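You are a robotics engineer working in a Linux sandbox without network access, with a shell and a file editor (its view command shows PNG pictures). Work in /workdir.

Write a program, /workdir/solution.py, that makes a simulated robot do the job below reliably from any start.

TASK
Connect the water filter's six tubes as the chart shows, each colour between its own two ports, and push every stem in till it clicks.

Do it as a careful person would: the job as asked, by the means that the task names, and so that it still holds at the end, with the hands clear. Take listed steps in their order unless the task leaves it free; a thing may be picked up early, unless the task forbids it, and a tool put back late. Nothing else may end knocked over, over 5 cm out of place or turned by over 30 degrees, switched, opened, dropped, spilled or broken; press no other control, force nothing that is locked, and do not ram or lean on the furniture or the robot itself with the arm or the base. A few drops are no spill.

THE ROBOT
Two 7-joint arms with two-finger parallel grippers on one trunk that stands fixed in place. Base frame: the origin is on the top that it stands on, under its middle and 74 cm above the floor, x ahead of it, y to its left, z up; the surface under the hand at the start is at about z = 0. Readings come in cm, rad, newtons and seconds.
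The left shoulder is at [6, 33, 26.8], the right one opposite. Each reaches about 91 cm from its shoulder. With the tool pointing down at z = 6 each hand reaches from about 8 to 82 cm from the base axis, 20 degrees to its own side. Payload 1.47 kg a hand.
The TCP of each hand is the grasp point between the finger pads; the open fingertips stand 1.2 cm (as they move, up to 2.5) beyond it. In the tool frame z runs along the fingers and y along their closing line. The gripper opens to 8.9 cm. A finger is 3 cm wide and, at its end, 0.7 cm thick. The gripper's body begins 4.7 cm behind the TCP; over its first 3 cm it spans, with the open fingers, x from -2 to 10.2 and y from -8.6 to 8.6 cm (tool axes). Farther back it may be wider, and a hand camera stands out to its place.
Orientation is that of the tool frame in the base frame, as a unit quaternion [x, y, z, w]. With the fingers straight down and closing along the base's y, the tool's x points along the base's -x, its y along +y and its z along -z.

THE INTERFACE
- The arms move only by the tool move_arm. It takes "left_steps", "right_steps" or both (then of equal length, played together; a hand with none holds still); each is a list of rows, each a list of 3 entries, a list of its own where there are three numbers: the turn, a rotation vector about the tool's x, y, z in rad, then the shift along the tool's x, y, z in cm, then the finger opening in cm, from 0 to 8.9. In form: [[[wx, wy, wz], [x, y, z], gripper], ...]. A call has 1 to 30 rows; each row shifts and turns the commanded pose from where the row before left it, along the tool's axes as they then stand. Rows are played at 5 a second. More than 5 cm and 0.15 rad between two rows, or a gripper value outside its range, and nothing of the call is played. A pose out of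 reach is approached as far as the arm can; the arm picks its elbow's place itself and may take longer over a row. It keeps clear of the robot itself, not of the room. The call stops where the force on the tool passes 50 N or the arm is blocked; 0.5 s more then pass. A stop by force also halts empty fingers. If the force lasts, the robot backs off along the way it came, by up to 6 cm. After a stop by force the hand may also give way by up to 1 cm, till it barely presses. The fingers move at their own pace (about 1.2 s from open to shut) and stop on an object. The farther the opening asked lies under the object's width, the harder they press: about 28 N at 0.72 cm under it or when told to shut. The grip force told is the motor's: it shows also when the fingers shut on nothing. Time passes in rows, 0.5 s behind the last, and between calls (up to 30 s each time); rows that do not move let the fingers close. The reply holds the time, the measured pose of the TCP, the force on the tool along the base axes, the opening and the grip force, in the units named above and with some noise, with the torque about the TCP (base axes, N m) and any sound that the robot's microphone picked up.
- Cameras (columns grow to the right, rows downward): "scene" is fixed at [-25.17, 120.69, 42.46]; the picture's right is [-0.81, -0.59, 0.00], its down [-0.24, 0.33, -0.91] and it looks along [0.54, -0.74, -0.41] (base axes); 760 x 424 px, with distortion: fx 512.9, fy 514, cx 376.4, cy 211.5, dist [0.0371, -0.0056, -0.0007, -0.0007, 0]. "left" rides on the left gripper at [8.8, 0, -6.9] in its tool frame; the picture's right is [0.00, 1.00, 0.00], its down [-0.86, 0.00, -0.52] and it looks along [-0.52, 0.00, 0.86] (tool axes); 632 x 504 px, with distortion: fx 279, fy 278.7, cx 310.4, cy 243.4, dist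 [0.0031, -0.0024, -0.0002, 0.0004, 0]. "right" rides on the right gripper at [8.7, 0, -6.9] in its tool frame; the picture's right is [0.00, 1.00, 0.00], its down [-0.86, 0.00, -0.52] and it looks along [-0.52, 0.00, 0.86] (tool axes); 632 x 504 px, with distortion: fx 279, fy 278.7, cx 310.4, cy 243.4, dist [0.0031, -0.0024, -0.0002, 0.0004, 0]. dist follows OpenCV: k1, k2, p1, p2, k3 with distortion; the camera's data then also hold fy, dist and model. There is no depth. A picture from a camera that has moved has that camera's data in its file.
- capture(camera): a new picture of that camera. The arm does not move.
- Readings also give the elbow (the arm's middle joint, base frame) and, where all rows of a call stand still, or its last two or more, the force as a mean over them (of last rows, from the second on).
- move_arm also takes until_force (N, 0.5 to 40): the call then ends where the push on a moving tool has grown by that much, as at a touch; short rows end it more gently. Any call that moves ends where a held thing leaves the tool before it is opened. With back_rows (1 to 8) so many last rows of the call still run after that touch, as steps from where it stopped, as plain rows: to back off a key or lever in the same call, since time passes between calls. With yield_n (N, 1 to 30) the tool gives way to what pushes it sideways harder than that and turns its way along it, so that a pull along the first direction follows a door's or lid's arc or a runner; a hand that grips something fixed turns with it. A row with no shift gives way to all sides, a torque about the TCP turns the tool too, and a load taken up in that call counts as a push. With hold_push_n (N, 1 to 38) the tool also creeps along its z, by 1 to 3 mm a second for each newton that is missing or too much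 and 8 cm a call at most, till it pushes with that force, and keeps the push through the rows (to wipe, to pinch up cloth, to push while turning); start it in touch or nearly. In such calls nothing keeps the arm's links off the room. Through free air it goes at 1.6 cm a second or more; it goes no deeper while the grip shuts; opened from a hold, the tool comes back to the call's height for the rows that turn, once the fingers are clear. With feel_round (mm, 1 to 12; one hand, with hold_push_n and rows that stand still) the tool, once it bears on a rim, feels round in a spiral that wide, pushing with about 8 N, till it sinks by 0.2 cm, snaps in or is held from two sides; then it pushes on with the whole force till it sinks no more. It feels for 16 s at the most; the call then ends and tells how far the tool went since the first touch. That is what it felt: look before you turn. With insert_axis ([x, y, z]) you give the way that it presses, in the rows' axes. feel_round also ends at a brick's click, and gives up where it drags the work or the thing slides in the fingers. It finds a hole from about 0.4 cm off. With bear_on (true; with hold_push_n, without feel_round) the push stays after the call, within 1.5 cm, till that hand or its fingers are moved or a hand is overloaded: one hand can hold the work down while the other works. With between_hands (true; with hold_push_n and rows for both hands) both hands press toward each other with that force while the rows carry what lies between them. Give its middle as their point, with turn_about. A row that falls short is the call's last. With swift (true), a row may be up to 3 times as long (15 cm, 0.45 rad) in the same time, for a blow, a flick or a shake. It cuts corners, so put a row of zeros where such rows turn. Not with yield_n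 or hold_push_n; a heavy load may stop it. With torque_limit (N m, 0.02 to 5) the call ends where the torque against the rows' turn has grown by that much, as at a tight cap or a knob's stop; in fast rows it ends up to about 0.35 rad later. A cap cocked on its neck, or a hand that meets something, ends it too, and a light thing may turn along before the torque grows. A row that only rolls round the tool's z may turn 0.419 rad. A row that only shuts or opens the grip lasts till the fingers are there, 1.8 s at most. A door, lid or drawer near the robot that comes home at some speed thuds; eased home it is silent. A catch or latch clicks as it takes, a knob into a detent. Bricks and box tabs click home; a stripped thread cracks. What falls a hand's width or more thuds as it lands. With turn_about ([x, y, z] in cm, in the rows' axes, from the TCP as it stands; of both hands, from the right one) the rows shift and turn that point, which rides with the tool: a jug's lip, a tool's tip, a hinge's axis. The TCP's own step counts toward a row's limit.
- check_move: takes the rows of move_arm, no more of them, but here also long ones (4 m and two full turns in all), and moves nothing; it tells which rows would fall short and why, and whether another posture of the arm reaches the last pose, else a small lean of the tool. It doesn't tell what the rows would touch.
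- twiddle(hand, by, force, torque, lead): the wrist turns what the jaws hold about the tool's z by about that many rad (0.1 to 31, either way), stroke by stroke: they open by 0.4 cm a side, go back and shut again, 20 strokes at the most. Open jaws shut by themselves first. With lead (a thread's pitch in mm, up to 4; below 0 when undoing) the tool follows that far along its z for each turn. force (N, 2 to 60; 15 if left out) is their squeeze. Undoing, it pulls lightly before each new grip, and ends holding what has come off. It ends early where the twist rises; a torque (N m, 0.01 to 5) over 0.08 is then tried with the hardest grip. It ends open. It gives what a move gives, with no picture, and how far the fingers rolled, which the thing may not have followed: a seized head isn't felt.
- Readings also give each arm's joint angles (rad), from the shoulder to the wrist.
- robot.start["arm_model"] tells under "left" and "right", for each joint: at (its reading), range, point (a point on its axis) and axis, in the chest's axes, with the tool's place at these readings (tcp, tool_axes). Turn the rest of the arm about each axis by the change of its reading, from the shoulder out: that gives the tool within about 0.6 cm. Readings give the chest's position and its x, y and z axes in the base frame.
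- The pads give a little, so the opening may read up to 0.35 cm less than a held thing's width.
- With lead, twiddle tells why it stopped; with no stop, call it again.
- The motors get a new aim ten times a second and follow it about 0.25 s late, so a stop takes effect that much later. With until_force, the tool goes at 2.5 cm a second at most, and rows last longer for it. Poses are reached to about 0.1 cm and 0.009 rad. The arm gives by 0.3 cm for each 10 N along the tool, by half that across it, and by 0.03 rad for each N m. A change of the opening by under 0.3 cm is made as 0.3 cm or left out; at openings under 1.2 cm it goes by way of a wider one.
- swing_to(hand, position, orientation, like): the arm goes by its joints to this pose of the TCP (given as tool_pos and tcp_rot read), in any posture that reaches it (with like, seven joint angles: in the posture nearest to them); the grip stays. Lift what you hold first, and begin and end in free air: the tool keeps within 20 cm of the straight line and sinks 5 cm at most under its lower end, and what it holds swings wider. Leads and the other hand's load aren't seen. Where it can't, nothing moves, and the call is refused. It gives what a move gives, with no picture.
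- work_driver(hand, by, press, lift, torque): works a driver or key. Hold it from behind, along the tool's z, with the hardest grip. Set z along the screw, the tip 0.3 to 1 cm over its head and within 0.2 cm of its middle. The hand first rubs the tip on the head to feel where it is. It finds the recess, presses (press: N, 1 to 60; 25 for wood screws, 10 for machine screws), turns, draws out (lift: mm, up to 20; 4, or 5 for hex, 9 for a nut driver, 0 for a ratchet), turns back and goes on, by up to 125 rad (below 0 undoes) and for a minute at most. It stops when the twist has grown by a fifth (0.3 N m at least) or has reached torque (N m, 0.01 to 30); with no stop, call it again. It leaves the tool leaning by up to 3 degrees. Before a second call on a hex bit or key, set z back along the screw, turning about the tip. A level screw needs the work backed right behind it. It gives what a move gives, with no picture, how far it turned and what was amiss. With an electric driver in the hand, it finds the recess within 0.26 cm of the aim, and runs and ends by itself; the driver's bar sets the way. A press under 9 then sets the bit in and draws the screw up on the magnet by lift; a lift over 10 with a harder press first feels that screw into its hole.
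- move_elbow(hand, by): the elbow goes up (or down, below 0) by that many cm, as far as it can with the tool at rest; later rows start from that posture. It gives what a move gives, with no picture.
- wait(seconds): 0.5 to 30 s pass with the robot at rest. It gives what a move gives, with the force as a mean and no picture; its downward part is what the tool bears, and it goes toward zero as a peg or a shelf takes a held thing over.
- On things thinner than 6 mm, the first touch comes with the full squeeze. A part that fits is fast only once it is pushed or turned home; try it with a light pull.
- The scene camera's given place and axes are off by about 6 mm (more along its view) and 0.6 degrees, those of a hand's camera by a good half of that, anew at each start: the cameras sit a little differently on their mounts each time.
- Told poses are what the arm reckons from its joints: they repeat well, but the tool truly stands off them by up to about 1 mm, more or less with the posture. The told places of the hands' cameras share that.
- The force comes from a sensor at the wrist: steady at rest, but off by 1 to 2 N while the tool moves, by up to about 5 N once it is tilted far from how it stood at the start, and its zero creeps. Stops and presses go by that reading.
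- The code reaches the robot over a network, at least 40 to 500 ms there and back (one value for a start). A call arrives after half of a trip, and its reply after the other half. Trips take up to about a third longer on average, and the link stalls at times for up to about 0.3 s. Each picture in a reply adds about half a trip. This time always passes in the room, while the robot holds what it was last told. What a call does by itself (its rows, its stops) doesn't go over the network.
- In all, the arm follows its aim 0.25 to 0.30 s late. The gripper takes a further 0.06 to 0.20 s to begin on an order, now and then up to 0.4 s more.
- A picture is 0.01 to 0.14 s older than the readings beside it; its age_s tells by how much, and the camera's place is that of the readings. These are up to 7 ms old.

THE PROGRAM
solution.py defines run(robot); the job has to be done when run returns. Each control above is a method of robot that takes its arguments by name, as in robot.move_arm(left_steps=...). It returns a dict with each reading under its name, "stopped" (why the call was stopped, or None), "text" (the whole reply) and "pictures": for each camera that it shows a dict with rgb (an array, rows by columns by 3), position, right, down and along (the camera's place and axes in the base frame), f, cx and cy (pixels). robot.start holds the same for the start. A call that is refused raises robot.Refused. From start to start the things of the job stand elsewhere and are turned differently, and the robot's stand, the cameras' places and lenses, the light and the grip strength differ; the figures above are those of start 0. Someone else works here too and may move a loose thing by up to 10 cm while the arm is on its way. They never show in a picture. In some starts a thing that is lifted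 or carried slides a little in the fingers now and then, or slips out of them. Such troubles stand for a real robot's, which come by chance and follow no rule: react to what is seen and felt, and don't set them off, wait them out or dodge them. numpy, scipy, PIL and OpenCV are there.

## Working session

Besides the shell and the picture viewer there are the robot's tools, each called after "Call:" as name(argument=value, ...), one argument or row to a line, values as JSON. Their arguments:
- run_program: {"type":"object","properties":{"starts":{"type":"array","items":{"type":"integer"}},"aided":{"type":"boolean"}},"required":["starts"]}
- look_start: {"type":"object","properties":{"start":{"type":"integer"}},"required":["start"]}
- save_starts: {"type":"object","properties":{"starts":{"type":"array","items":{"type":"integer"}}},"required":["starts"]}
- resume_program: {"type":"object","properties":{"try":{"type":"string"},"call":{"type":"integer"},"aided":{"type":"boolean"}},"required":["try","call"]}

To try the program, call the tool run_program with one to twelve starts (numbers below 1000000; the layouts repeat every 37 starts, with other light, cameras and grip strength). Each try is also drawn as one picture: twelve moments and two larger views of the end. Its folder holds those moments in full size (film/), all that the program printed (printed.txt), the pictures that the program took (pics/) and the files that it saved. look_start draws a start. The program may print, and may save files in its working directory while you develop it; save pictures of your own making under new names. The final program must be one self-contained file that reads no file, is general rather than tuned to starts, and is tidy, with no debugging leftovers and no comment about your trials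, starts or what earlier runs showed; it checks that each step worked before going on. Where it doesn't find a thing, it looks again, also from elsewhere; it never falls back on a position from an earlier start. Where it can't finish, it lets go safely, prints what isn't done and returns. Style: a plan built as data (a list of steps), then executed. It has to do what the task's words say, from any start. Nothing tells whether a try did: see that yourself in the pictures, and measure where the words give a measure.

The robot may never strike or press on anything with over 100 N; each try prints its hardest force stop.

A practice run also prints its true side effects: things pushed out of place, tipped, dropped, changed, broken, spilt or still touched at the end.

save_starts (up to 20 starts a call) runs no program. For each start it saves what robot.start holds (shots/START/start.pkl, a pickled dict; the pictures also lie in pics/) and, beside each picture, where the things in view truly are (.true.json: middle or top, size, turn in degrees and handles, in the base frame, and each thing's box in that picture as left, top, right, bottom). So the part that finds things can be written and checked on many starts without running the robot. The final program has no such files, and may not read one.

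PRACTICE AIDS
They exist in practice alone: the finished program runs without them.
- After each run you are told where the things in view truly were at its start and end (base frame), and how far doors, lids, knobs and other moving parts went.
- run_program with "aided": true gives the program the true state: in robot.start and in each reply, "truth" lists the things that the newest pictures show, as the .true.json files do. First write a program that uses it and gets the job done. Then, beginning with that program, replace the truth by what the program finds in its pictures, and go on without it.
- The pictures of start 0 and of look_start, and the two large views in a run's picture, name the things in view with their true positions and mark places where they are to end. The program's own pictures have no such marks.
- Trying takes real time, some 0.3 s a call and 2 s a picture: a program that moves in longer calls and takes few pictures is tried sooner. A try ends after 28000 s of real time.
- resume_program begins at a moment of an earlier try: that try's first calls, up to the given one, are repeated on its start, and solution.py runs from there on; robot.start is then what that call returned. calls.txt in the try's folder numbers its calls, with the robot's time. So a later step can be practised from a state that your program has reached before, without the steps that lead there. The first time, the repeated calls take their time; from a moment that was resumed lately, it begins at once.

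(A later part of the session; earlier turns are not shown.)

```bash
cd /workdir && cat src/j_grasp.py src/k_push.py
```

```text
# ---------------------------------------------------------------- choosing grasps and ways

SHUT, LOOSE, AJAR, WIDE = 1.4, 2.0, 2.6, 4.4  # the fingers' gap on a plug, to leave one, pass over one and see one
HOVER = 1.5                                   # the tip's height over a port before it is aimed
STAND_OFF = 6                                 # from how far the hand takes its last look at a plug

# A way to take a plug and move it: the plug's poses from where it is on, with the postures for them.
Way = namedtuple("Way", "price hold plugs postures")


def hold_pose(lean, depth, jut):
    """A plug's pose in the tool frame, with its x toward the hand.

    The plug leans from the fingers' line toward the camera, its axis lies depth inside their
    outermost corner, and its sleeve juts out past their foremost one.
    """
    along = np.array([np.sin(lean), 0, np.cos(lean)])
    side = np.sign(lean) * np.array([np.cos(lean), 0, -np.sin(lean)])
    corners = np.array([[-FINGER_HALF, 0, FINGERTIP], [FINGER_HALF, 0, FINGERTIP]])
    tip = along * ((corners @ along).max() + jut + STEM) + side * ((corners @ side).min() + depth)
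    return frame(tip, along, side)


# Holds with their prices: for a plug that lies on the table, for one in the air, and just to move one.
LOW_HOLDS = [(hold_pose(np.radians(lean), 0.6, jut), price + extra)
             for lean, price in ((27, 0), (34, 0.6)) for jut, extra in ((-0.2, 0), (0.15, 1.0))]
AIR_HOLDS = [(hold_pose(np.radians(lean), depth, jut), price + 1.5 * (jut - 0.2))
             for lean, depth, price in ((32, 1.7, 0), (45, 1.6, 0), (60, 1.5, 0.3), (-50, 1.6, 0.3), (-62, 1.5, 0), (-75, 1.5, 0))
             for jut in (0.2, 0.7)] + [(hold, price + 1.5) for hold, price in LOW_HOLDS[2:]]
MOVING_HOLDS = [(hold_pose(np.radians(side * lean), depth, jut), price)
                for lean, depth, jut, price in ((90, 0.55, -0.1, 0), (65, 0.6, -1.2, 0.3), (115, 0.6, 1.0, 0.3), (90, 0.2, -0.1, 2))
                for side in (1, -1)]


def about_axis(plug, angles):
    """The plug's frame, turned about its own axis by each of the angles."""
    return plug @ pose(turns(UP, angles), np.zeros(3))


def over_port(port, sides, height):
    """Poses of a plug that points down at a port, with the hand on these sides of it."""
    return frame(port + UP * height, -UP, heading(sides))


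def way_down(port, sides, aside):
    """Poses of a plug from high up to its seat; it starts tilted, so that its tube hangs away from the hand."""
    tilted = over_port(port + aside, sides, 27) @ pose(rotation([0, np.radians(40), 0]), np.zeros(3))
    return np.stack([tilted, over_port(port + 0.7 * aside, sides, 19), over_port(port + 0.3 * aside, sides, 9),
                     over_port(port, sides, HOVER), over_port(port, sides, -STEM)], 1)


def backed_off(plugs, distance):
    """The plugs' frames, moved toward the side on which the hand is."""
    return shifted(plugs, distance * plugs[..., :3, 0])


def swung(v, a, b):
    """The vectors v, turned the shortest way that takes direction a to direction b."""
    middle = unit(a + b)
    v = v - 2 * a * (v * a).sum(-1, keepdims=True)
    return v - 2 * middle * (v * middle).sum(-1, keepdims=True)


def bend_over(starts, goals, outlet, length, lifts, long_way, steps=9):
    """Paths for the free plug of a tube that leaves the outlet upward, and the twist that each ends with."""
    t = np.linspace(0, 1, steps + 1)
    spin = Rot.from_matrix(goals[:, :3, :3] @ starts[:, :3, :3].transpose(0, 2, 1)).as_rotvec()
    spin = spin - 2 * np.pi * unit(spin) * long_way[:, None]
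    R = rotation((spin[:, None] * t[:, None]).reshape(-1, 3)).reshape(len(starts), -1, 3, 3) @ starts[:, None, :3, :3]
    first, last = rear(starts) - outlet, rear(goals) - outlet

    def blend(a, b):
        return a[:, None] * (1 - t) + b[:, None] * t

    chord = length * np.sinc(angle_between(R[..., 2], UP) / (2 * np.pi))
    chord += blend(np.linalg.norm(first, axis=1) - chord[:, 0], np.linalg.norm(last, axis=1) - chord[:, -1])
    chord = np.minimum(chord, np.maximum(chord[:, :1], length - 1.5))
    polar = blend(angle_between(first, UP), angle_between(last, UP))
    bump = np.sin(np.pi * t) ** 0.6
    polar = np.maximum(polar - lifts[:, None] * bump / chord, 0.4 * polar)
    early = first + 6 * R[:, steps // 3, :, 2]
    begin, end = np.arctan2(early[:, 1], early[:, 0]), np.arctan2(last[:, 1], last[:, 0])
    way = heading(blend(begin, begin + (end - begin + np.pi) % (2 * np.pi) - np.pi))
    ends = chord[..., None] * (np.sin(polar)[..., None] * way + np.cos(polar)[..., None] * UP)
    ends += (first - ends[:, 0])[:, None] * (1 - t)[:, None] ** 2
    at_outlet = swung(swung(R[..., 0], R[..., 2], unit(ends)), unit(ends), UP)
    twist = np.unwrap(np.arctan2(at_outlet[..., 1], at_outlet[..., 0]))
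    return pose(R, outlet + ends + PLUG * R[..., 2]), twist[:, -1] - twist[:, 0]


def tightness(spare, wanted):
    """A price for having less room than wanted."""
    return np.where(spare < 0.03, np.inf, 4 * np.maximum(1 - spare / wanted, 0) ** 2)


SKY = np.concatenate([np.cos(rise) * heading(np.linspace(0, 2 * np.pi, n, endpoint=False)) + np.sin(rise) * UP
                      for rise, n in zip(np.radians([90, 76, 62, 47, 32, 16, 0]), (1, 8, 12, 16, 18, 20, 20))])


class Chooser:
    """Picks where to look from, how to take a plug and how to bring it to its place."""

    def __init__(self, planner):
        self.planner, self.room = planner, planner.room
        self.failed = []

    def again(self, tools):
        """A price for poses of the hand like those that have failed."""
        return sum((4 * (np.linalg.norm(tools[:, :3, 3] - other[:3, 3], axis=1) < 2)
                    * (np.linalg.norm(tools[:, :3, :3] - other[:3, :3], axis=(1, 2)) < 0.5) for other in self.failed), 0)

    def grasp_prices(self, plugs, hold, colour):
        """Prices for taking the plug from the x side of each of these frames."""
        tools = np.stack([backed_off(plugs, d) for d in (0, 1.5, 4, STAND_OFF)], 1) @ np.linalg.inv(hold)
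        spare = np.minimum(self.planner.hand_room(tools[:, :3], AJAR).min(1), self.planner.hand_room(tools[:, 3], WIDE))
        balls = hand_balls(AJAR)
        middles, others = place(tools, balls[:, :3]), self.room.others(colour)
        fingers = self.room.brushing(middles[..., :FINGER_BALLS, :], balls[:FINGER_BALLS, 3], others)
        body = self.room.brushing(middles[..., FINGER_BALLS:, :], balls[FINGER_BALLS:, 3], self.room.tubes.values())
        return tightness(spare, 0.1) + 8 * fingers.max(1) ** 2 + 1.5 * body.max(1) + self.again(tools[:, 0])

    def seat_prices(self, port, sides, hold, colour, toward):
        """Prices for pushing the plug home with the hand on these sides, its tube bending toward a direction."""
        plugs = np.stack([over_port(self.room.ports[port], sides, h) for h in (-STEM, HOVER)], 1)
        tools = np.concatenate([plugs, backed_off(plugs[:, 1:], 2.5)], 1) @ np.linalg.inv(hold)
        spare = np.minimum(self.planner.hand_room(tools[:, :2], SHUT).min(1), self.planner.hand_room(tools, LOOSE).min(1))
        brushing = self.planner.hand_brushing(tools, AJAR, self.room.others(colour)).max(1)
        facing = heading(sides) @ unit(toward)
        price = tightness(spare, 0.4) + 1.2 * brushing + self.again(tools[:, 0])
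        return price + 0.5 * (1 + facing) + 6 * np.maximum(facing, 0) ** 2

    def pick_up(self, colour, plugs, hold, near):
        """The best way to take one of these loose plugs in this hold, or None."""
        rolls = np.radians([0, -7, 7, -14, 14, -30, 30])
        frames = np.concatenate([about_axis(frame(p[:3, 3], p[:3, 2], UP + 1e-3), rolls) for p in plugs])
        prices = self.grasp_prices(frames, hold, colour) + 8 * (1 - np.cos(np.tile(rolls, len(plugs))))
        paths = np.stack([backed_off(frames, STAND_OFF), frames, shifted(frames, UP * 12)], 1)
        for price, k, postures in self.planner.ranked(paths @ np.linalg.inv(hold), prices, near, lead=1):
            return Way(price, hold, paths[k], postures)

    def bring_in(self, colour, port, toward, hold, near):
        """The best way down to a port for the plug of a loose tube, or None."""
        sides, point = np.radians(np.arange(0, 360, 15)), self.room.ports[port]
        outward = unit((point - self.planner.kinematics.points[0]) * [1, 1, 0])
        paths = np.concatenate([way_down(point, sides, aside * outward) for aside in (0, 12, -10)])
        tools = paths @ np.linalg.inv(hold)
        prices = (self.seat_prices(port, sides, hold, colour, toward) + np.array([[0], [0.3], [0.6]])).ravel()
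        prices += tightness(self.planner.hand_room(tools[:, :3], SHUT).min(1), 2)
        prices += 0.5 * self.planner.hand_brushing(tools[:, :3], SHUT, self.room.others(colour)).max(1)
        for price, k, postures in self.planner.ranked(tools, prices, near, lead=4, batch=12):
            return Way(price, hold, paths[k], postures)

    def first_end(self, colour, plugs, port, toward, near):
        """The best ways to pick a loose tube up and to bring it in to its port, or None."""
        found = []
        for hold, price in LOW_HOLDS:
            taking = self.pick_up(colour, plugs, hold, near)
            bringing = taking and self.bring_in(colour, port, toward, hold, near)
            if bringing:
                found.append((taking._replace(price=taking.price + price), bringing))
        return min(found, key=lambda ways: ways[0].price + ways[1].price, default=None)

    def any_grasp(self, colour, plugs, near):
        """The best way to take a loose tube just to move it, or None."""
        found = [(self.pick_up(colour, plugs, hold, near), price) for hold, price in MOVING_HOLDS]
        return min((way._replace(price=way.price + price) for way, price in found if way),
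                   key=lambda way: way.price, default=None)

    def lay_down(self, colour, hold, now, near):
        """The best way to lay the held tube down beside the board, or None."""
        length = LENGTHS[colour] + 2 * PLUG
        spots = [(x + way * length / 2, side * y, way) for x in (-8, -2, 4) for side in (-1, 1)
                 for y in (32, 34.5, 37) for way in (-1, 1)]
        plugs = self.room.board @ np.array([frame([x, y, 1], [way, 0, 0], UP) for x, y, way in spots])
        lines = plugs[:, None, :3, 3] - plugs[:, None, :3, 2] * np.linspace(0, length, 30)[:, None]
        prices = self.grasp_prices(plugs, LOW_HOLDS[0][0], colour) + self.grasp_prices(plugs, hold, colour)
        prices += self.room.brushing(lines, 2.0, self.room.others(colour))
        prices += 0.05 * np.linalg.norm(plugs[:, :3, 3] - now[:3, 3], axis=1) + angle_between(plugs[:, :3, 2], now[:3, 2])
        paths = np.stack([shifted(plugs, height * UP - 0.45 * height * plugs[:, :3, 2]) for height in (26, 16, 7, 0)], 1)
        for price, k, postures in self.planner.ranked(paths @ np.linalg.inv(hold), prices, near, lead=3, batch=12):
            return Way(price, hold, paths[k], postures)

    def second_end(self, colour, plug, port, first_port, near):
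        """The best way to take the free plug and bend it over to its port, or None."""
        angles = np.radians(np.arange(0, 360, 15))
        frames = about_axis(frame(plug[:3, 3], plug[:3, 2], UP + 1e-3), angles)
        outlet, goals = self.room.outlet(first_port), over_port(self.room.ports[port], angles, HOVER)
        toward = self.room.ports[first_port] - self.room.ports[port]
        options = []
        for number, (hold, price) in enumerate(AIR_HOLDS):
            taking = self.reachable(frames @ np.linalg.inv(hold), self.grasp_prices(frames, hold, colour), near)
            seating = taking and self.reachable(goals @ np.linalg.inv(hold),
                                                self.seat_prices(port, angles, hold, colour, toward), near)
            options += [(price + a + b + 0.04 * lift, number, i, j, lift, long_way)
                        for i, a in taking for j, b in seating for lift in (1.5, 6, 12) for long_way in (0, 1)]
        if not options:
            return None
        options = np.array(sorted(options)[:6000])
        prices, (numbers, i, j) = options[:, 0], options[:, 1:4].T.astype(int)
        paths, twist = bend_over(frames[i], goals[j], outlet, LENGTHS[colour], options[:, 4], options[:, 5])
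        sweep = len(paths[0]) * Rot.from_matrix(paths[:, 1, :3, :3] @ paths[:, 0, :3, :3].transpose(0, 2, 1)).magnitude()
        prices = prices + 0.3 * twist ** 2 + 0.3 * sweep + np.where((np.abs(twist) > 3.7) | (sweep > 4.3), np.inf, 0)
        some = np.argsort(prices)[:900]
        paths, prices, numbers = paths[some], prices[some], numbers[some]
        paths = np.concatenate([backed_off(paths[:, :1], STAND_OFF), paths, shifted(paths[:, -1:], -UP * (HOVER + STEM))], 1)
        tools = paths @ np.linalg.inv([hold for hold, _ in AIR_HOLDS])[numbers, None]
        between, others = tools[:, 2:-2], self.room.others(colour)
        body = paths[:, 2:-2, None, :3, 3] - paths[:, 2:-2, None, :3, 2] * np.array([0.3, 2.3, 4])[:, None]
        prices = prices + tightness(self.planner.hand_room(between, SHUT).min(1), 1.5)
        prices += tightness(self.room.distance(body).min((1, 2)) - 0.4, 1.0)
        prices += 0.6 * self.planner.hand_brushing(between, SHUT, others).max(1)
        prices += 4 * self.room.brushing(body, 0.7, others).max(1)
        for price, k, postures in self.planner.ranked(tools, prices, near, lead=len(tools[0]) - 1):
            note("    twist", twist[some][k], "sweep", sweep[some][k], "lift", options[some][k, 4])
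            return Way(price, AIR_HOLDS[numbers[k]][0], paths[k], postures)

    def reachable(self, tools, prices, near):
        """Numbers and prices of the tool poses that the arm can take up."""
        some = np.flatnonzero(prices < min(prices.min() + 8, 30))
        if len(some) == 0:
            return []
        strain = self.planner.postures(tools[some, None], near)[1]
        return [(k, prices[k] + 0.3 * s) for k, s in zip(some, strain) if np.isfinite(s)]

    def viewpoints(self, arm, points, distance, wanted, earlier):
        """Poses and postures that show the points, best first: from about one of the wanted directions,
        and from another than the earlier views."""
        target = (points.min(0) + points.max(0)) / 2
        ways = np.r_[wanted, SKY]
        prices = 6 * angle_between(ways[:, None], wanted).min(1) ** 2
        for view in earlier:
            prices += 15 * np.maximum(0.6 - angle_between(ways, view.eye - target), 0)
        some = np.argsort(prices)[:40]
        eyes, prices = target + distance * np.r_[ways[some], 1.2 * ways[some]], np.r_[prices[some], prices[some] + 0.8]
        sights = points[:, None] + (eyes[:, None, None] - points[:, None]) * np.linspace(0.1, 0.9, 9)[:, None]
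        prices += 8 * np.mean(self.room.distance(sights).min(2) < 0.2, 1)
        first, second = across(unit(target - eyes))
        roll = np.radians(np.arange(0, 360, 30))[:, None, None]
        tools = arm.viewpoint(eyes, target, np.cos(roll) * first + np.sin(roll) * second).reshape(-1, 4, 4)
        pixels, _ = arm.view.project(place(arm.view.tool @ np.linalg.inv(tools), points))
        prices = np.tile(prices, len(roll)) + 20 * np.mean(~arm.view.shows(pixels, margin=12), 1)
        prices += 0.6 * Rot.from_matrix(tools[:, :3, :3] @ arm.pose[:3, :3].T).magnitude()
        some = np.argsort(prices)[:400]
        tools, prices, sights = tools[some], prices[some], sights[some % len(eyes)]
        prices += tightness(self.planner.hand_room(tools, arm.opening) - 1.5, 2)
        prices += 6 * self.planner.hand_brushing(tools, arm.opening + 3, self.room.tubes.values())
        found = [(price + 20 * self.planner.arm_hides(postures[0], sights[k]), k, postures[0]) for price, k, postures
                 in islice(self.planner.ranked(tools[:, None], prices, arm.joints, batch=24), 24)]
        return [(tools[k], q) for _, k, q in sorted(found, key=lambda entry: entry[:2])]
# ---------------------------------------------------------------- putting a held plug into its port

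class Search:
    """Where the bore may be, as reckoned for the tip, from how deep the stem got at each touch."""

    def __init__(self, spread):
        xy, z = np.arange(-1.0, 1.01, 0.04), np.arange(-0.6, 0.61, 0.05)
        self.cells = np.stack(np.meshgrid(xy, xy, z, indexing="ij"), -1)
        distance = np.einsum("...i,ij,...j", self.cells, np.linalg.inv(spread), self.cells)
        self.odds = (1 + distance / 5) ** -4

    def best(self):
        chance = ndimage.gaussian_filter(self.odds.sum(2), 2)
        i, j = np.unravel_index(chance.argmax(), chance.shape)
        near = self.odds[max(i - 2, 0):i + 3, max(j - 2, 0):j + 3].sum((0, 1))
        return np.r_[self.cells[i, j, 0, :2], near @ self.cells[0, 0, :, 2] / near.sum()]

    def touched(self, tip):
        """Takes in a touch that ended with the tip here, outside the bore."""
        miss = np.linalg.norm(self.cells[..., :2] - tip[:2], axis=-1)
        sunk = np.interp(miss, [0.12, 0.32], [0.2, 0.0])
        fits = np.exp(-0.5 * ((self.cells[..., 2] - sunk - tip[2]) / 0.05) ** 2) + 0.01
        self.odds *= fits * np.interp(miss, [0.07, 0.17], [0.03, 1]) * np.interp(miss, [0.95, 1.2], [1, 0.05])
        self.odds = ndimage.gaussian_filter(self.odds / self.odds.sum(), (0.5, 0.5, 0.3))


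def push_in(arm, rim, hold, unloaded):
    """Pushes the stem on, giving way to forces from the side. Tells whether it clicked; if not, it is still outside."""
    arm.sounds, pushing, depth = "", np.zeros(3), 0
    for _ in range(16):
        aside = np.clip(0.012 * pushing * [1, 1, 0], -0.08, 0.08)
        arm.nudge(aside - UP * (0.32 if depth > 0.7 else 0.18), 0.16, rest=2)
        pushing, depth = arm.force - unloaded, rim - (arm.pose @ hold)[2, 3]
        note("  push %.2f" % depth, pushing, arm.sounds.strip(), arm.width)
        if "snap" in arm.sounds or "click" in arm.sounds:
            arm.nudge(UP * 0.03 * max(0, pushing[2] - 2), 0.3)
            return True
        if depth < 0.65 and pushing[2] > 8.5:
            return False
        if pushing[2] > 42 or depth > STEM + 0.9 or arm.width < SHUT - 0.3:
            break
    raise Trouble("the stem did not click")


def seat(arm, port, hold):
    """Touches the port lightly, here and there, till the stem sinks in, and pushes it home."""
    level, unloaded, side = arm.aim, arm.force, (arm.aim @ hold)[:3, 0]
    search = Search(0.08 ** 2 * np.eye(3) + 0.15 ** 2 * np.outer(side, side))
    for _ in range(16):
        guess = search.best()
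        above = shifted(level, port + guess + 0.35 * UP - (level @ hold)[:3, 3])
        arm.glide([shifted(arm.aim, UP * max(0, above[2, 3] - arm.aim[2, 3])), above], 0.5, rest=1)
        miss = (above - arm.pose)[:3, 3] * [1, 1, 0]
        arm.nudge(0.6 * miss - 1.3 * UP, 0.05, until_force=4.5)
        tip = (arm.pose @ hold)[:3, 3] - port
        note("  probe", guess, "->", tip, arm.force)
        if arm.width < SHUT - 0.3:
            raise Trouble("the plug left the fingers")
        if tip[2] < guess[2] - 0.18 and push_in(arm, port[2] + guess[2], hold, unloaded):
            return
        search.touched(tip)
    raise Trouble("the bore was not found")
```

```bash
cd /workdir && cat src/m_job.py dev/aid.py dev/r4.py
```

```text
# ---------------------------------------------------------------- the job's steps

# Eye, target and the heading of the picture's foot, in the board's frame, for the views of its ports.
PORT_VIEWS = [((-6, 9, 31), (-2, 7, 6), 0), ((1, 2, 31), (0, 7, 6), 70), ((1, 14, 31), (0, 7, 6), -70),
              ((7, 0, 33), (0, 2, 6), -150), ((1, -3, 31), (0, -8, 6), -80), ((-5, -9, 31), (-1, -7, 6), 0)]
# Corners of the parts of the table on which to look for tubes, in the board's frame.
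AREAS = [((-26, -44), (24, -24)), ((-26, 24), (24, 44)), ((-16, -26), (14, 4)), ((-16, -4), (14, 26)), ((-34, -14), (-12, 28))]


def slanting(slant):
    """Directions all round that lean this far from straight up."""
    return np.cos(slant) * UP + np.sin(slant) * heading(np.radians(np.arange(0, 360, 30)))


class Job:
    def __init__(self, robot):
        self.arm = Arm(robot)
        self.room = self.planner = self.chooser = None
        self.held = self.hold = None  # the colour of the plug in the fingers, and its pose in them
        self.areas = list(AREAS)
        self.moved = set()

    # ---- steps

    def make_room(self):
        """Takes the right arm out of the way and lifts the left."""
        self.arm.park_other_hand()
        self.arm.opening = 0.0
        self.arm.nudge(UP * max(0, 38 - self.arm.aim[2, 3]))

    def survey(self):
        """Finds the board, its ports and the chart's stand, and where the camera truly sits."""
        arm = self.arm
        for eye in ((25, 48, 45), (28, 42, 50), (22, 54, 50)):
            arm.glide([arm.viewpoint(eye, (eye[0] + 1, eye[1], 6), heading(0.0))], 4.5, 0.14)
            views = [arm.look()]
            rough = find_board(views[0])
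            if rough is not None:
                break
        else:
            raise Trouble("the board is not seen")
        self.furnish(board_pose(*rough), views[0])
        for eye, target, foot in PORT_VIEWS:
            eye, target = place(self.room.board, np.array([eye, target]))
            tool = arm.viewpoint(eye, target, heading(rough[3] + np.radians(foot)))
            postures, price = self.planner.postures(tool[None, None], arm.joints)
            if np.isfinite(price[0]) and self.travel(postures[0, 0], tool):
                views.append(arm.look())
        board, arm.correction = calibrate(views, rough)
        arm.white = arm.white * white_of(views[0], board)
        self.furnish(board, views[0])

    def plug_in(self, colour, port, other_port):
        """Puts one end of a tube into this port, unless it is there already."""
        if port in self.room.filled:
            return
        if other_port in self.room.filled:
            self.bend_in(colour, port, other_port)
        else:
            self.fetch(colour, port, other_port)

    def withdraw(self):
        """Takes the hand up and away from the tubes."""
        self.view_of(port_points(self.room.board), 42, UP[None])

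    # ---- getting about

    def furnish(self, board, overview):
        self.room = Room(board, find_chart(overview, board))
        self.planner = Planner(self.arm.kinematics, self.room)
        self.chooser = Chooser(self.planner)

    def travel(self, q, goal, lowest=0.0):
        """Swings the arm to a posture by a free way. Tells whether it got there."""
        stops = self.planner.route(self.arm.joints, q, self.arm.opening, self.room.others(self.held), lowest)
        return stops is not None and all(self.arm.swing(stop, goal if stop is q else None) for stop in stops)

    def carry(self, way, first, last):
        """Takes the held plug through these poses of a way."""
        for q, plug in zip(way.postures[first:last], way.plugs[first:last]):
            if not self.arm.swing(q, plug @ np.linalg.inv(way.hold)):
                raise Trouble("the arm did not get through with the plug")
        self.check_grip()

    def lift_to(self, way):
        """Lifts the held tube clear of everything and takes it to the start of a way."""
        tool = way.plugs[0] @ np.linalg.inv(way.hold)
        self.arm.nudge(UP * max(0, 31 - (self.arm.aim @ way.hold)[2, 3]), 2.5)
        self.check_grip()
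        if not self.travel(way.postures[0], tool, lowest=28):
            raise Trouble("the arm did not get through with the plug")

    # ---- looking

    def view_of(self, points, distance, wanted, earlier=()):
        """A picture of the points from about this far, from about one of the wanted directions."""
        self.arm.grip(0)
        for tool, q in self.chooser.viewpoints(self.arm, points, distance, wanted, earlier)[:5]:
            if self.travel(q, tool):
                return self.arm.look()
        raise Trouble("there is no place to look from")

    def find_loose(self, colour):
        """The plugs of a loose tube and the pictures that show them; other tubes that are seen are noted."""
        room = self.room

        def grid(area):
            return place(room.board, level_grid(*area, 10, 1).reshape(-1, 3))

        if colour in room.tubes:
            middle = room.tubes[colour].mean(0)
            self.areas.sort(key=lambda area: np.linalg.norm(grid(area).mean(0) - middle))
        for area in list(self.areas):
            self.areas.append(self.areas.pop(self.areas.index(area)))
            views, found = [], None
            while len(views) < 2 or (found is None and len(views) < 3):
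                views.append(self.view_of(grid(area), 35, slanting(0.3), views))
                found = find_tube(views, colour, room) if len(views) > 1 else None
            for other in self.loose() - {colour}:
                if other not in room.tubes or views[0].shows(views[0].project(room.tubes[other])[0]).mean() > 0.5:
                    seen = find_tube(views, other, room)
                    room.tubes.update({other: seen[1]} if seen else {})
            if found:
                plugs, room.tubes[colour] = found
                note("  loose", colour, *plugs)
                return plugs, views
        raise Trouble("the tube is not seen")

    def loose(self):
        return {colour for colour, *ports in CHART if not self.room.filled.intersection(ports)}

    def find_free(self, colour, port):
        """The free plug of a tube that sits in this port, and the pictures that show it."""
        room, length = self.room, LENGTHS[colour]
        reach = reach_of(room.outlet(port), length)
        room.tubes[colour] = reach.reshape(-1, 3)
        points = np.r_[reach[::3, 4::5, ::3].reshape(-1, 3), [room.outlet(port)]]
        distance, wanted = (28, slanting(1.0)) if length < STANDS_UP else (40, slanting(0.4))
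        views = [self.view_of(points, distance, wanted)]
        for _ in range(5):
            views = views[-2:] + [self.view_of(points, distance, wanted, views[-2:])]
            lines, seen = trace(views, colour, room, room.outlet(port), UP, length + 1.6)
            plug, score, line, seen = plug_at_end(views, colour, lines, seen)
            shown = [shown_by(view, colour, plug) for view in views]
            note("  free", colour, plug, score, seen, np.array(shown))
            if seen > 0.3 and sorted(shown)[-2] > 0.36:
                room.tubes[colour] = resampled(line, 0.5)
                return plug, [view for view, how in zip(views, shown) if how > 0.36]
            if seen > 0.3:
                points, distance, wanted = np.r_[line[::4], line[-5:]], 34, slanting(0.6)
        raise Trouble("the free plug is not seen")

    def look_across(self, colour, plug, views):
        """The plug's frame from a close look at it, slanting to the side from which the hand will come."""
        wanted = about_axis(plug, np.radians([-75, -60, -45, 45, 60, 75]))[:, :3, 0]
        view = self.view_of(np.linspace(plug[:3, 3], rear(plug), 3), 19, wanted)
        for _ in range(12):
            plug, score = fit_plug([view], colour, plug, (0.6, 0.6, 0.6, 0.12, 0.12), rounds=16)
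            view = self.arm.look(1.0)
            later, score = fit_plug([view], colour, plug, (0.2, 0.2, 0.2, 0.03, 0.03))
            drift = np.linalg.norm(np.diff(view.project(np.array([plug[:3, 3], later[:3, 3]]))[0], axis=0)) * 19 / view.focus[0]
            note("  across", later, score, "drift", drift)
            if score < 0.36:
                raise Trouble("the plug is not where it was")
            if drift < 0.08:
                return later, [view]
        raise Trouble("the plug does not come to rest")

    # ---- handling plugs

    def fetch(self, colour, port, other_port):
        """Picks a loose tube up and plugs it in; one that lies badly is first laid somewhere better."""
        room, arm = self.room, self.arm
        plugs, views = self.find_loose(colour)
        ways = self.chooser.first_end(colour, plugs, port, room.ports[other_port] - room.ports[port], arm.joints)
        if ways is None or (ways[0].price > 10 and colour not in self.moved):
            way = self.chooser.any_grasp(colour, plugs, arm.joints)
            if way is not None and (ways is None or way.price < ways[0].price - 4):
                note("move", colour, way.price, way.hold, way.plugs[1], way.postures[1])
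                self.take(colour, way, views)
                self.moved.add(colour)
                self.lay_down()
                plugs, views = self.find_loose(colour)
                ways = self.chooser.first_end(colour, plugs, port, room.ports[other_port] - room.ports[port], arm.joints)
        if ways is None:
            raise Trouble("there is no way to take the tube")
        taking, bringing = ways
        note("first", colour, port, taking.price, bringing.price, taking.hold, taking.plugs[1], bringing.plugs[-1], taking.postures[1], bringing.postures[-1])
        self.take(colour, taking, views)
        self.lift_to(bringing)
        self.carry(bringing, 1, -1)
        self.insert(port)
        room.tubes[colour] = reach_of(room.outlet(port), LENGTHS[colour]).reshape(-1, 3)

    def bend_in(self, colour, port, first_port):
        """Takes the free plug of a tube, bends the tube over and plugs it in."""
        room, arm = self.room, self.arm
        plug, views = self.find_free(colour, first_port)
        way = self.chooser.second_end(colour, plug, port, first_port, arm.joints)
        if way is None:
            raise Trouble("there is no way to take the free plug")
        note("second", colour, port, way.price, way.hold, way.plugs[1], way.plugs[-1], way.postures[1], way.postures[-1])
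        plug, views = self.look_across(colour, way.plugs[1], views)
        self.take(colour, way._replace(plugs=np.r_[[backed_off(plug, STAND_OFF), plug], way.plugs[2:]]), views)
        self.carry(way, 2, -1)
        self.insert(port)
        room.tubes[colour] = arch(room.outlet(first_port), UP, room.outlet(port), -UP, LENGTHS[colour])

    def take(self, colour, way, views):
        """Goes near a plug, looks at it once more and grips it."""
        arm, from_plug = self.arm, np.linalg.inv(way.hold)
        self.chooser.failed.append(way.plugs[1] @ from_plug)
        if not self.travel(way.postures[0], way.plugs[0] @ from_plug):
            raise Trouble("there is no free way to the plug")
        arm.grip(WIDE)
        view = arm.look()
        plug, _ = fit_plug([view] * len(views) + views, colour, way.plugs[1], ROUGH, rounds=18)
        note("  last look", plug, shown_by(view, colour, plug), [shown_by(v, colour, plug) for v in views], "moved", (plug[:3, 3] - way.plugs[1][:3, 3]) @ plug[:3, :3])
        if shown_by(view, colour, plug) < 0.36:
            self.chooser.failed.pop()
            raise Trouble("the plug is not where it was")
        plug = self.room.settled(plug)
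        tool = backed_off(plug, np.linspace(0, 0.4, 9)[:, None]) @ from_plug
        clear = self.planner.hand_room(tool, AJAR) > 0.03
        if not clear.any():
            raise Trouble("there is no room for the fingers")
        tool = tool[clear.argmax()]
        arm.opening = AJAR
        arm.glide([backed_off(plug, 1.8) @ from_plug], 1.2, rest=1)
        miss = (arm.aim - arm.pose)[:3, 3]
        if not arm.glide([shifted(tool, 0.6 * miss)], 0.4, until_force=8):
            note("  met", (arm.pose - tool)[:3, 3], arm.force)
            if np.linalg.norm((arm.pose - tool)[:3, 3]) > 0.3:
                raise Trouble("the fingers met something")
            arm.nudge(0.08 * plug[:3, 0])
        arm.grip(0)
        self.held, self.hold = colour, way.hold
        self.check_grip()
        self.chooser.failed.pop()
        note(self.watch())

    def check_grip(self):
        if abs(self.arm.width - SHUT) > 0.2:
            raise Trouble("the plug is not in the fingers")

    def insert(self, name):
        """Seats the held plug in the port under it, and lets go."""
        arm, port = self.arm, self.room.ports[name]
        upright = arm.aim @ self.hold
        self.chooser.failed.append(shifted(arm.aim, -UP * (HOVER + STEM)))
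        seen, score = fit_held(arm.look(), self.held, self.hold)
        note("  held", score, (seen[:3, 3] - self.hold[:3, 3]) @ self.hold[:3, :3], np.degrees(seen[:3, 2] @ self.hold[:3, :2]), self.watch(False))
        if score > 0.3 and self.hold[0, 2] > 0:
            self.hold = seen
        arm.glide([upright @ np.linalg.inv(self.hold)], rest=2)
        seat(arm, port, self.hold)
        self.room.filled.add(name)
        self.chooser.failed.pop()
        note(self.watch())
        self.let_go()

    def let_go(self):
        arm, side = self.arm, (self.arm.aim @ self.hold)[:3, 0]
        arm.grip(LOOSE)
        self.held = self.hold = None
        arm.glide([shifted(arm.aim, 2.5 * side + 3 * UP), shifted(arm.aim, 6 * side + 6 * UP)], 1.3)

    def lay_down(self):
        """Lays the held tube on a free part of the table."""
        colour = self.held
        way = self.chooser.lay_down(colour, self.hold, self.arm.aim @ self.hold, self.arm.joints)
        if way is None:
            raise Trouble("there is no place to lay the tube down")
        note("lay", way.price, way.plugs[-1], way.postures[-1])
        self.lift_to(way)
        self.carry(way, 1, None)
        self.let_go()
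        tip, along = way.plugs[-1][:3, 3], way.plugs[-1][:3, 2]
        self.room.tubes[colour] = np.linspace(tip, tip - along * (LENGTHS[colour] + 2 * PLUG), 60)

    def recover(self):
        """After a step has failed: gets clear of things and lets go of what the fingers hold."""
        arm = self.arm
        if self.held and arm.width > 0.3:
            arm.nudge(UP * 2.5, 0.5)
            if self.held in self.loose():
                try:
                    return self.lay_down()
                except Trouble:
                    arm.nudge(UP * min(0, 10 - arm.aim[2, 3]), 1.0, until_force=6)
            self.let_go()
        else:
            self.held = self.hold = None
            arm.grip(max(arm.opening, LOOSE))
            arm.nudge(4 * unit(UP - arm.aim[:3, 2]), 1.0, until_force=15)


# ---------------------------------------------------------------- the plan

def make_plan():
    plan = [("make_room",), ("survey",)]
    for colour, first, second in CHART:
        plan += [("plug_in", colour, first, second), ("plug_in", colour, second, first)]
    return plan + [("withdraw",)]

import pickle, time, traceback, os, copy
np.set_printoptions(precision=2, suppress=True, linewidth=220)
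def az(v): return int(round(np.degrees(np.arctan2(v[1], v[0]))))
def show(a):
    if isinstance(a, np.ndarray) and a.shape == (4, 4):
        return '<%s z az%d pol%d x az%d>' % (np.round(a[:3, 3], 2), az(a[:3, 2]), np.degrees(angle_between(a[:3, 2], UP)), az(a[:3, 0]))
    if isinstance(a, (float, np.floating)): return '%.2f' % a
    return str(a)
NOTES = []
def note(*a):
    NOTES.append(' '.join(show(x) for x in a))
    if __name__ in ('__main__', 'lib'): print(NOTES[-1])
class Spy:
    def __init__(s, robot, first=0):
        s.robot, s.start, s.Refused, s.n, s.log, s.truth = robot, robot.start, robot.Refused, first, [], {}
        s.known = {}; s.tag = ''; s.take(robot.start)
    def take(s, r):
        new = {}
        for t in r.get('truth') or []: new.setdefault(t['name'], []).append(t)
        s.truth = new
        for k, v in new.items():
            if len(v) == 2: s.known[k] = v; s.known[k.replace('stem plug', 'tube')] = new.get(k.replace('stem plug', 'tube'))
    def __getattr__(s, name):
        def call(**k):
            s.n += 1
            try: r = getattr(s.robot, name)(**k)
            except s.Refused as e:
                note('REFUSED', s.n, name, e); raise
            s.take(r); s.log.append((s.n, name, dict(k, tag=s.tag), {a: b for a, b in r.items() if a != 'pictures'}, {c: {a: b for a, b in p.items() if a != 'rgb'} for c, p in (r.get('pictures') or {}).items()}))
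            if r.get('stopped') and 'until_force' not in k: note('STOPPED', s.n, name, r['stopped'])
            if r.get('heard'): note('HEARD', s.n, r['heard'])
            return r
        return call
def true_plugs(truth, colour):
    out = []
    if colour + ' tube' not in truth: return out
    ends = np.array(truth[colour + ' tube'][0]['corners'])
    for p in truth.get(colour + ' stem plug', []):
        c = np.array(p['centre']); e = ends[np.argmin(np.abs(np.linalg.norm(ends - c, axis=1) - 2))]; d = unit(c - e)
        t, y = np.radians(p['tilt']), np.radians(p['yaw'] - 90)
        cands = [np.sin(t) * heading(np.array(y)) * a + np.cos(t) * UP * b for a in (1, -1) for b in (1, -1)]
        best = min(cands, key=lambda v: angle_between(v, d))
        if angle_between(best, d) < np.radians(5): d = best
        out.append(frame(c + 2.2 * d, d, across(d)[0]))
    return out
class Aided(Job):
    def tagged(name):
        def f(s, *a, **k):
            old = s.arm.robot.tag; s.arm.robot.tag = name + ' ' + ' '.join(x for x in a if isinstance(x, str)); c0 = s.arm.reply['clock']
            try: return getattr(Job, name)(s, *a, **k)
            finally: s.arm.robot.tag = old; note('    [%s %.0f-%.0f]' % (name, c0, s.arm.reply['clock']))
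        return f
    find_loose, find_free, look_across, take, insert = map(tagged, ('find_loose', 'find_free', 'look_across', 'take', 'insert'))
    def watch(s, picture=True):
        if picture: s.arm.robot.capture(camera='left')
        P = true_plugs(s.arm.robot.truth, s.held); t = 'w %.2f' % s.arm.width
        if not P: return t
        want = s.arm.pose @ s.hold; p = min(P, key=lambda p: np.linalg.norm(p[:3, 3] - want[:3, 3]))
        return '  TRUE in hand tip %s ang %s %s' % ((p[:3, 3] - want[:3, 3]) @ want[:3, :3], np.degrees(p[:3, 2] @ want[:3, :2]), t)
class Pk(pickle.Pickler):
    def persistent_id(s, o): return o.__name__ if isinstance(o, type) and globals().get(o.__name__) is o and o.__module__ == Job.__module__ else None
class Upk(pickle.Unpickler):
    def persistent_load(s, n): return globals()[n]
def start_number(robot):
    return next((n for n, f in pickle.load(open('/workdir/dev/fs.pkl', 'rb')).items() if f == list(robot.start['right_tool_pos']) + list(robot.start['left_tool_pos'])), -1)
def execute(robot, plan, cls, state=None, tries=3, rounds=1):
    spy = Spy(robot); t0 = time.time(); troubles = []
    if state:
        job, spy.n, spy.known = Upk(open(state, 'rb')).load(); job.arm.robot = spy; job.__class__ = cls
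    else: job = cls(spy)
    def save():
        job.arm.robot = None; reply = job.arm.reply; job.arm.reply = {a: b for a, b in reply.items() if a != 'pictures'}
        v = job.arm.view
        if v is not None: job.arm.view = w = copy.copy(v); w.rgb = w.tone = None; w.maps = {}
        Pk(open('state%d.pkl' % spy.n, 'wb')).dump((job, spy.n, spy.known)); job.arm.robot = spy; job.arm.view = v
        pickle.dump(spy.log, open('log.pkl', 'wb')); open('notes.txt', 'w').write('\n'.join(NOTES) + '\n')
    try:
        for step, *args in plan + [p for p in plan if p[0] == 'plug_in'] * (rounds - 1):
            if step == 'plug_in' and args[1] in job.room.filled: continue
            for k in range(tries):
                note('==', step, *args, 'at call', spy.n, 'clock', job.arm.reply['clock'], 'real', time.time() - t0)
                try: getattr(job, step)(*args); save(); break
                except Trouble as e:
                    note('TROUBLE', spy.n, e); troubles.append('%s: %s' % ('/'.join(args[:2]), e)); job.recover(); save()
        print('filled', len(job.room.filled), 'clock', job.arm.reply['clock'], troubles)
    except Exception:
        note(traceback.format_exc()); print(step, args, traceback.format_exc().strip().split('\n')[-1], troubles)
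    finally:
        pickle.dump(spy.log, open('log.pkl', 'wb')); open('notes.txt', 'w').write('\n'.join(NOTES) + '\n')
def run(robot):
    execute(robot, make_plan(), Aided, tries=2)
```

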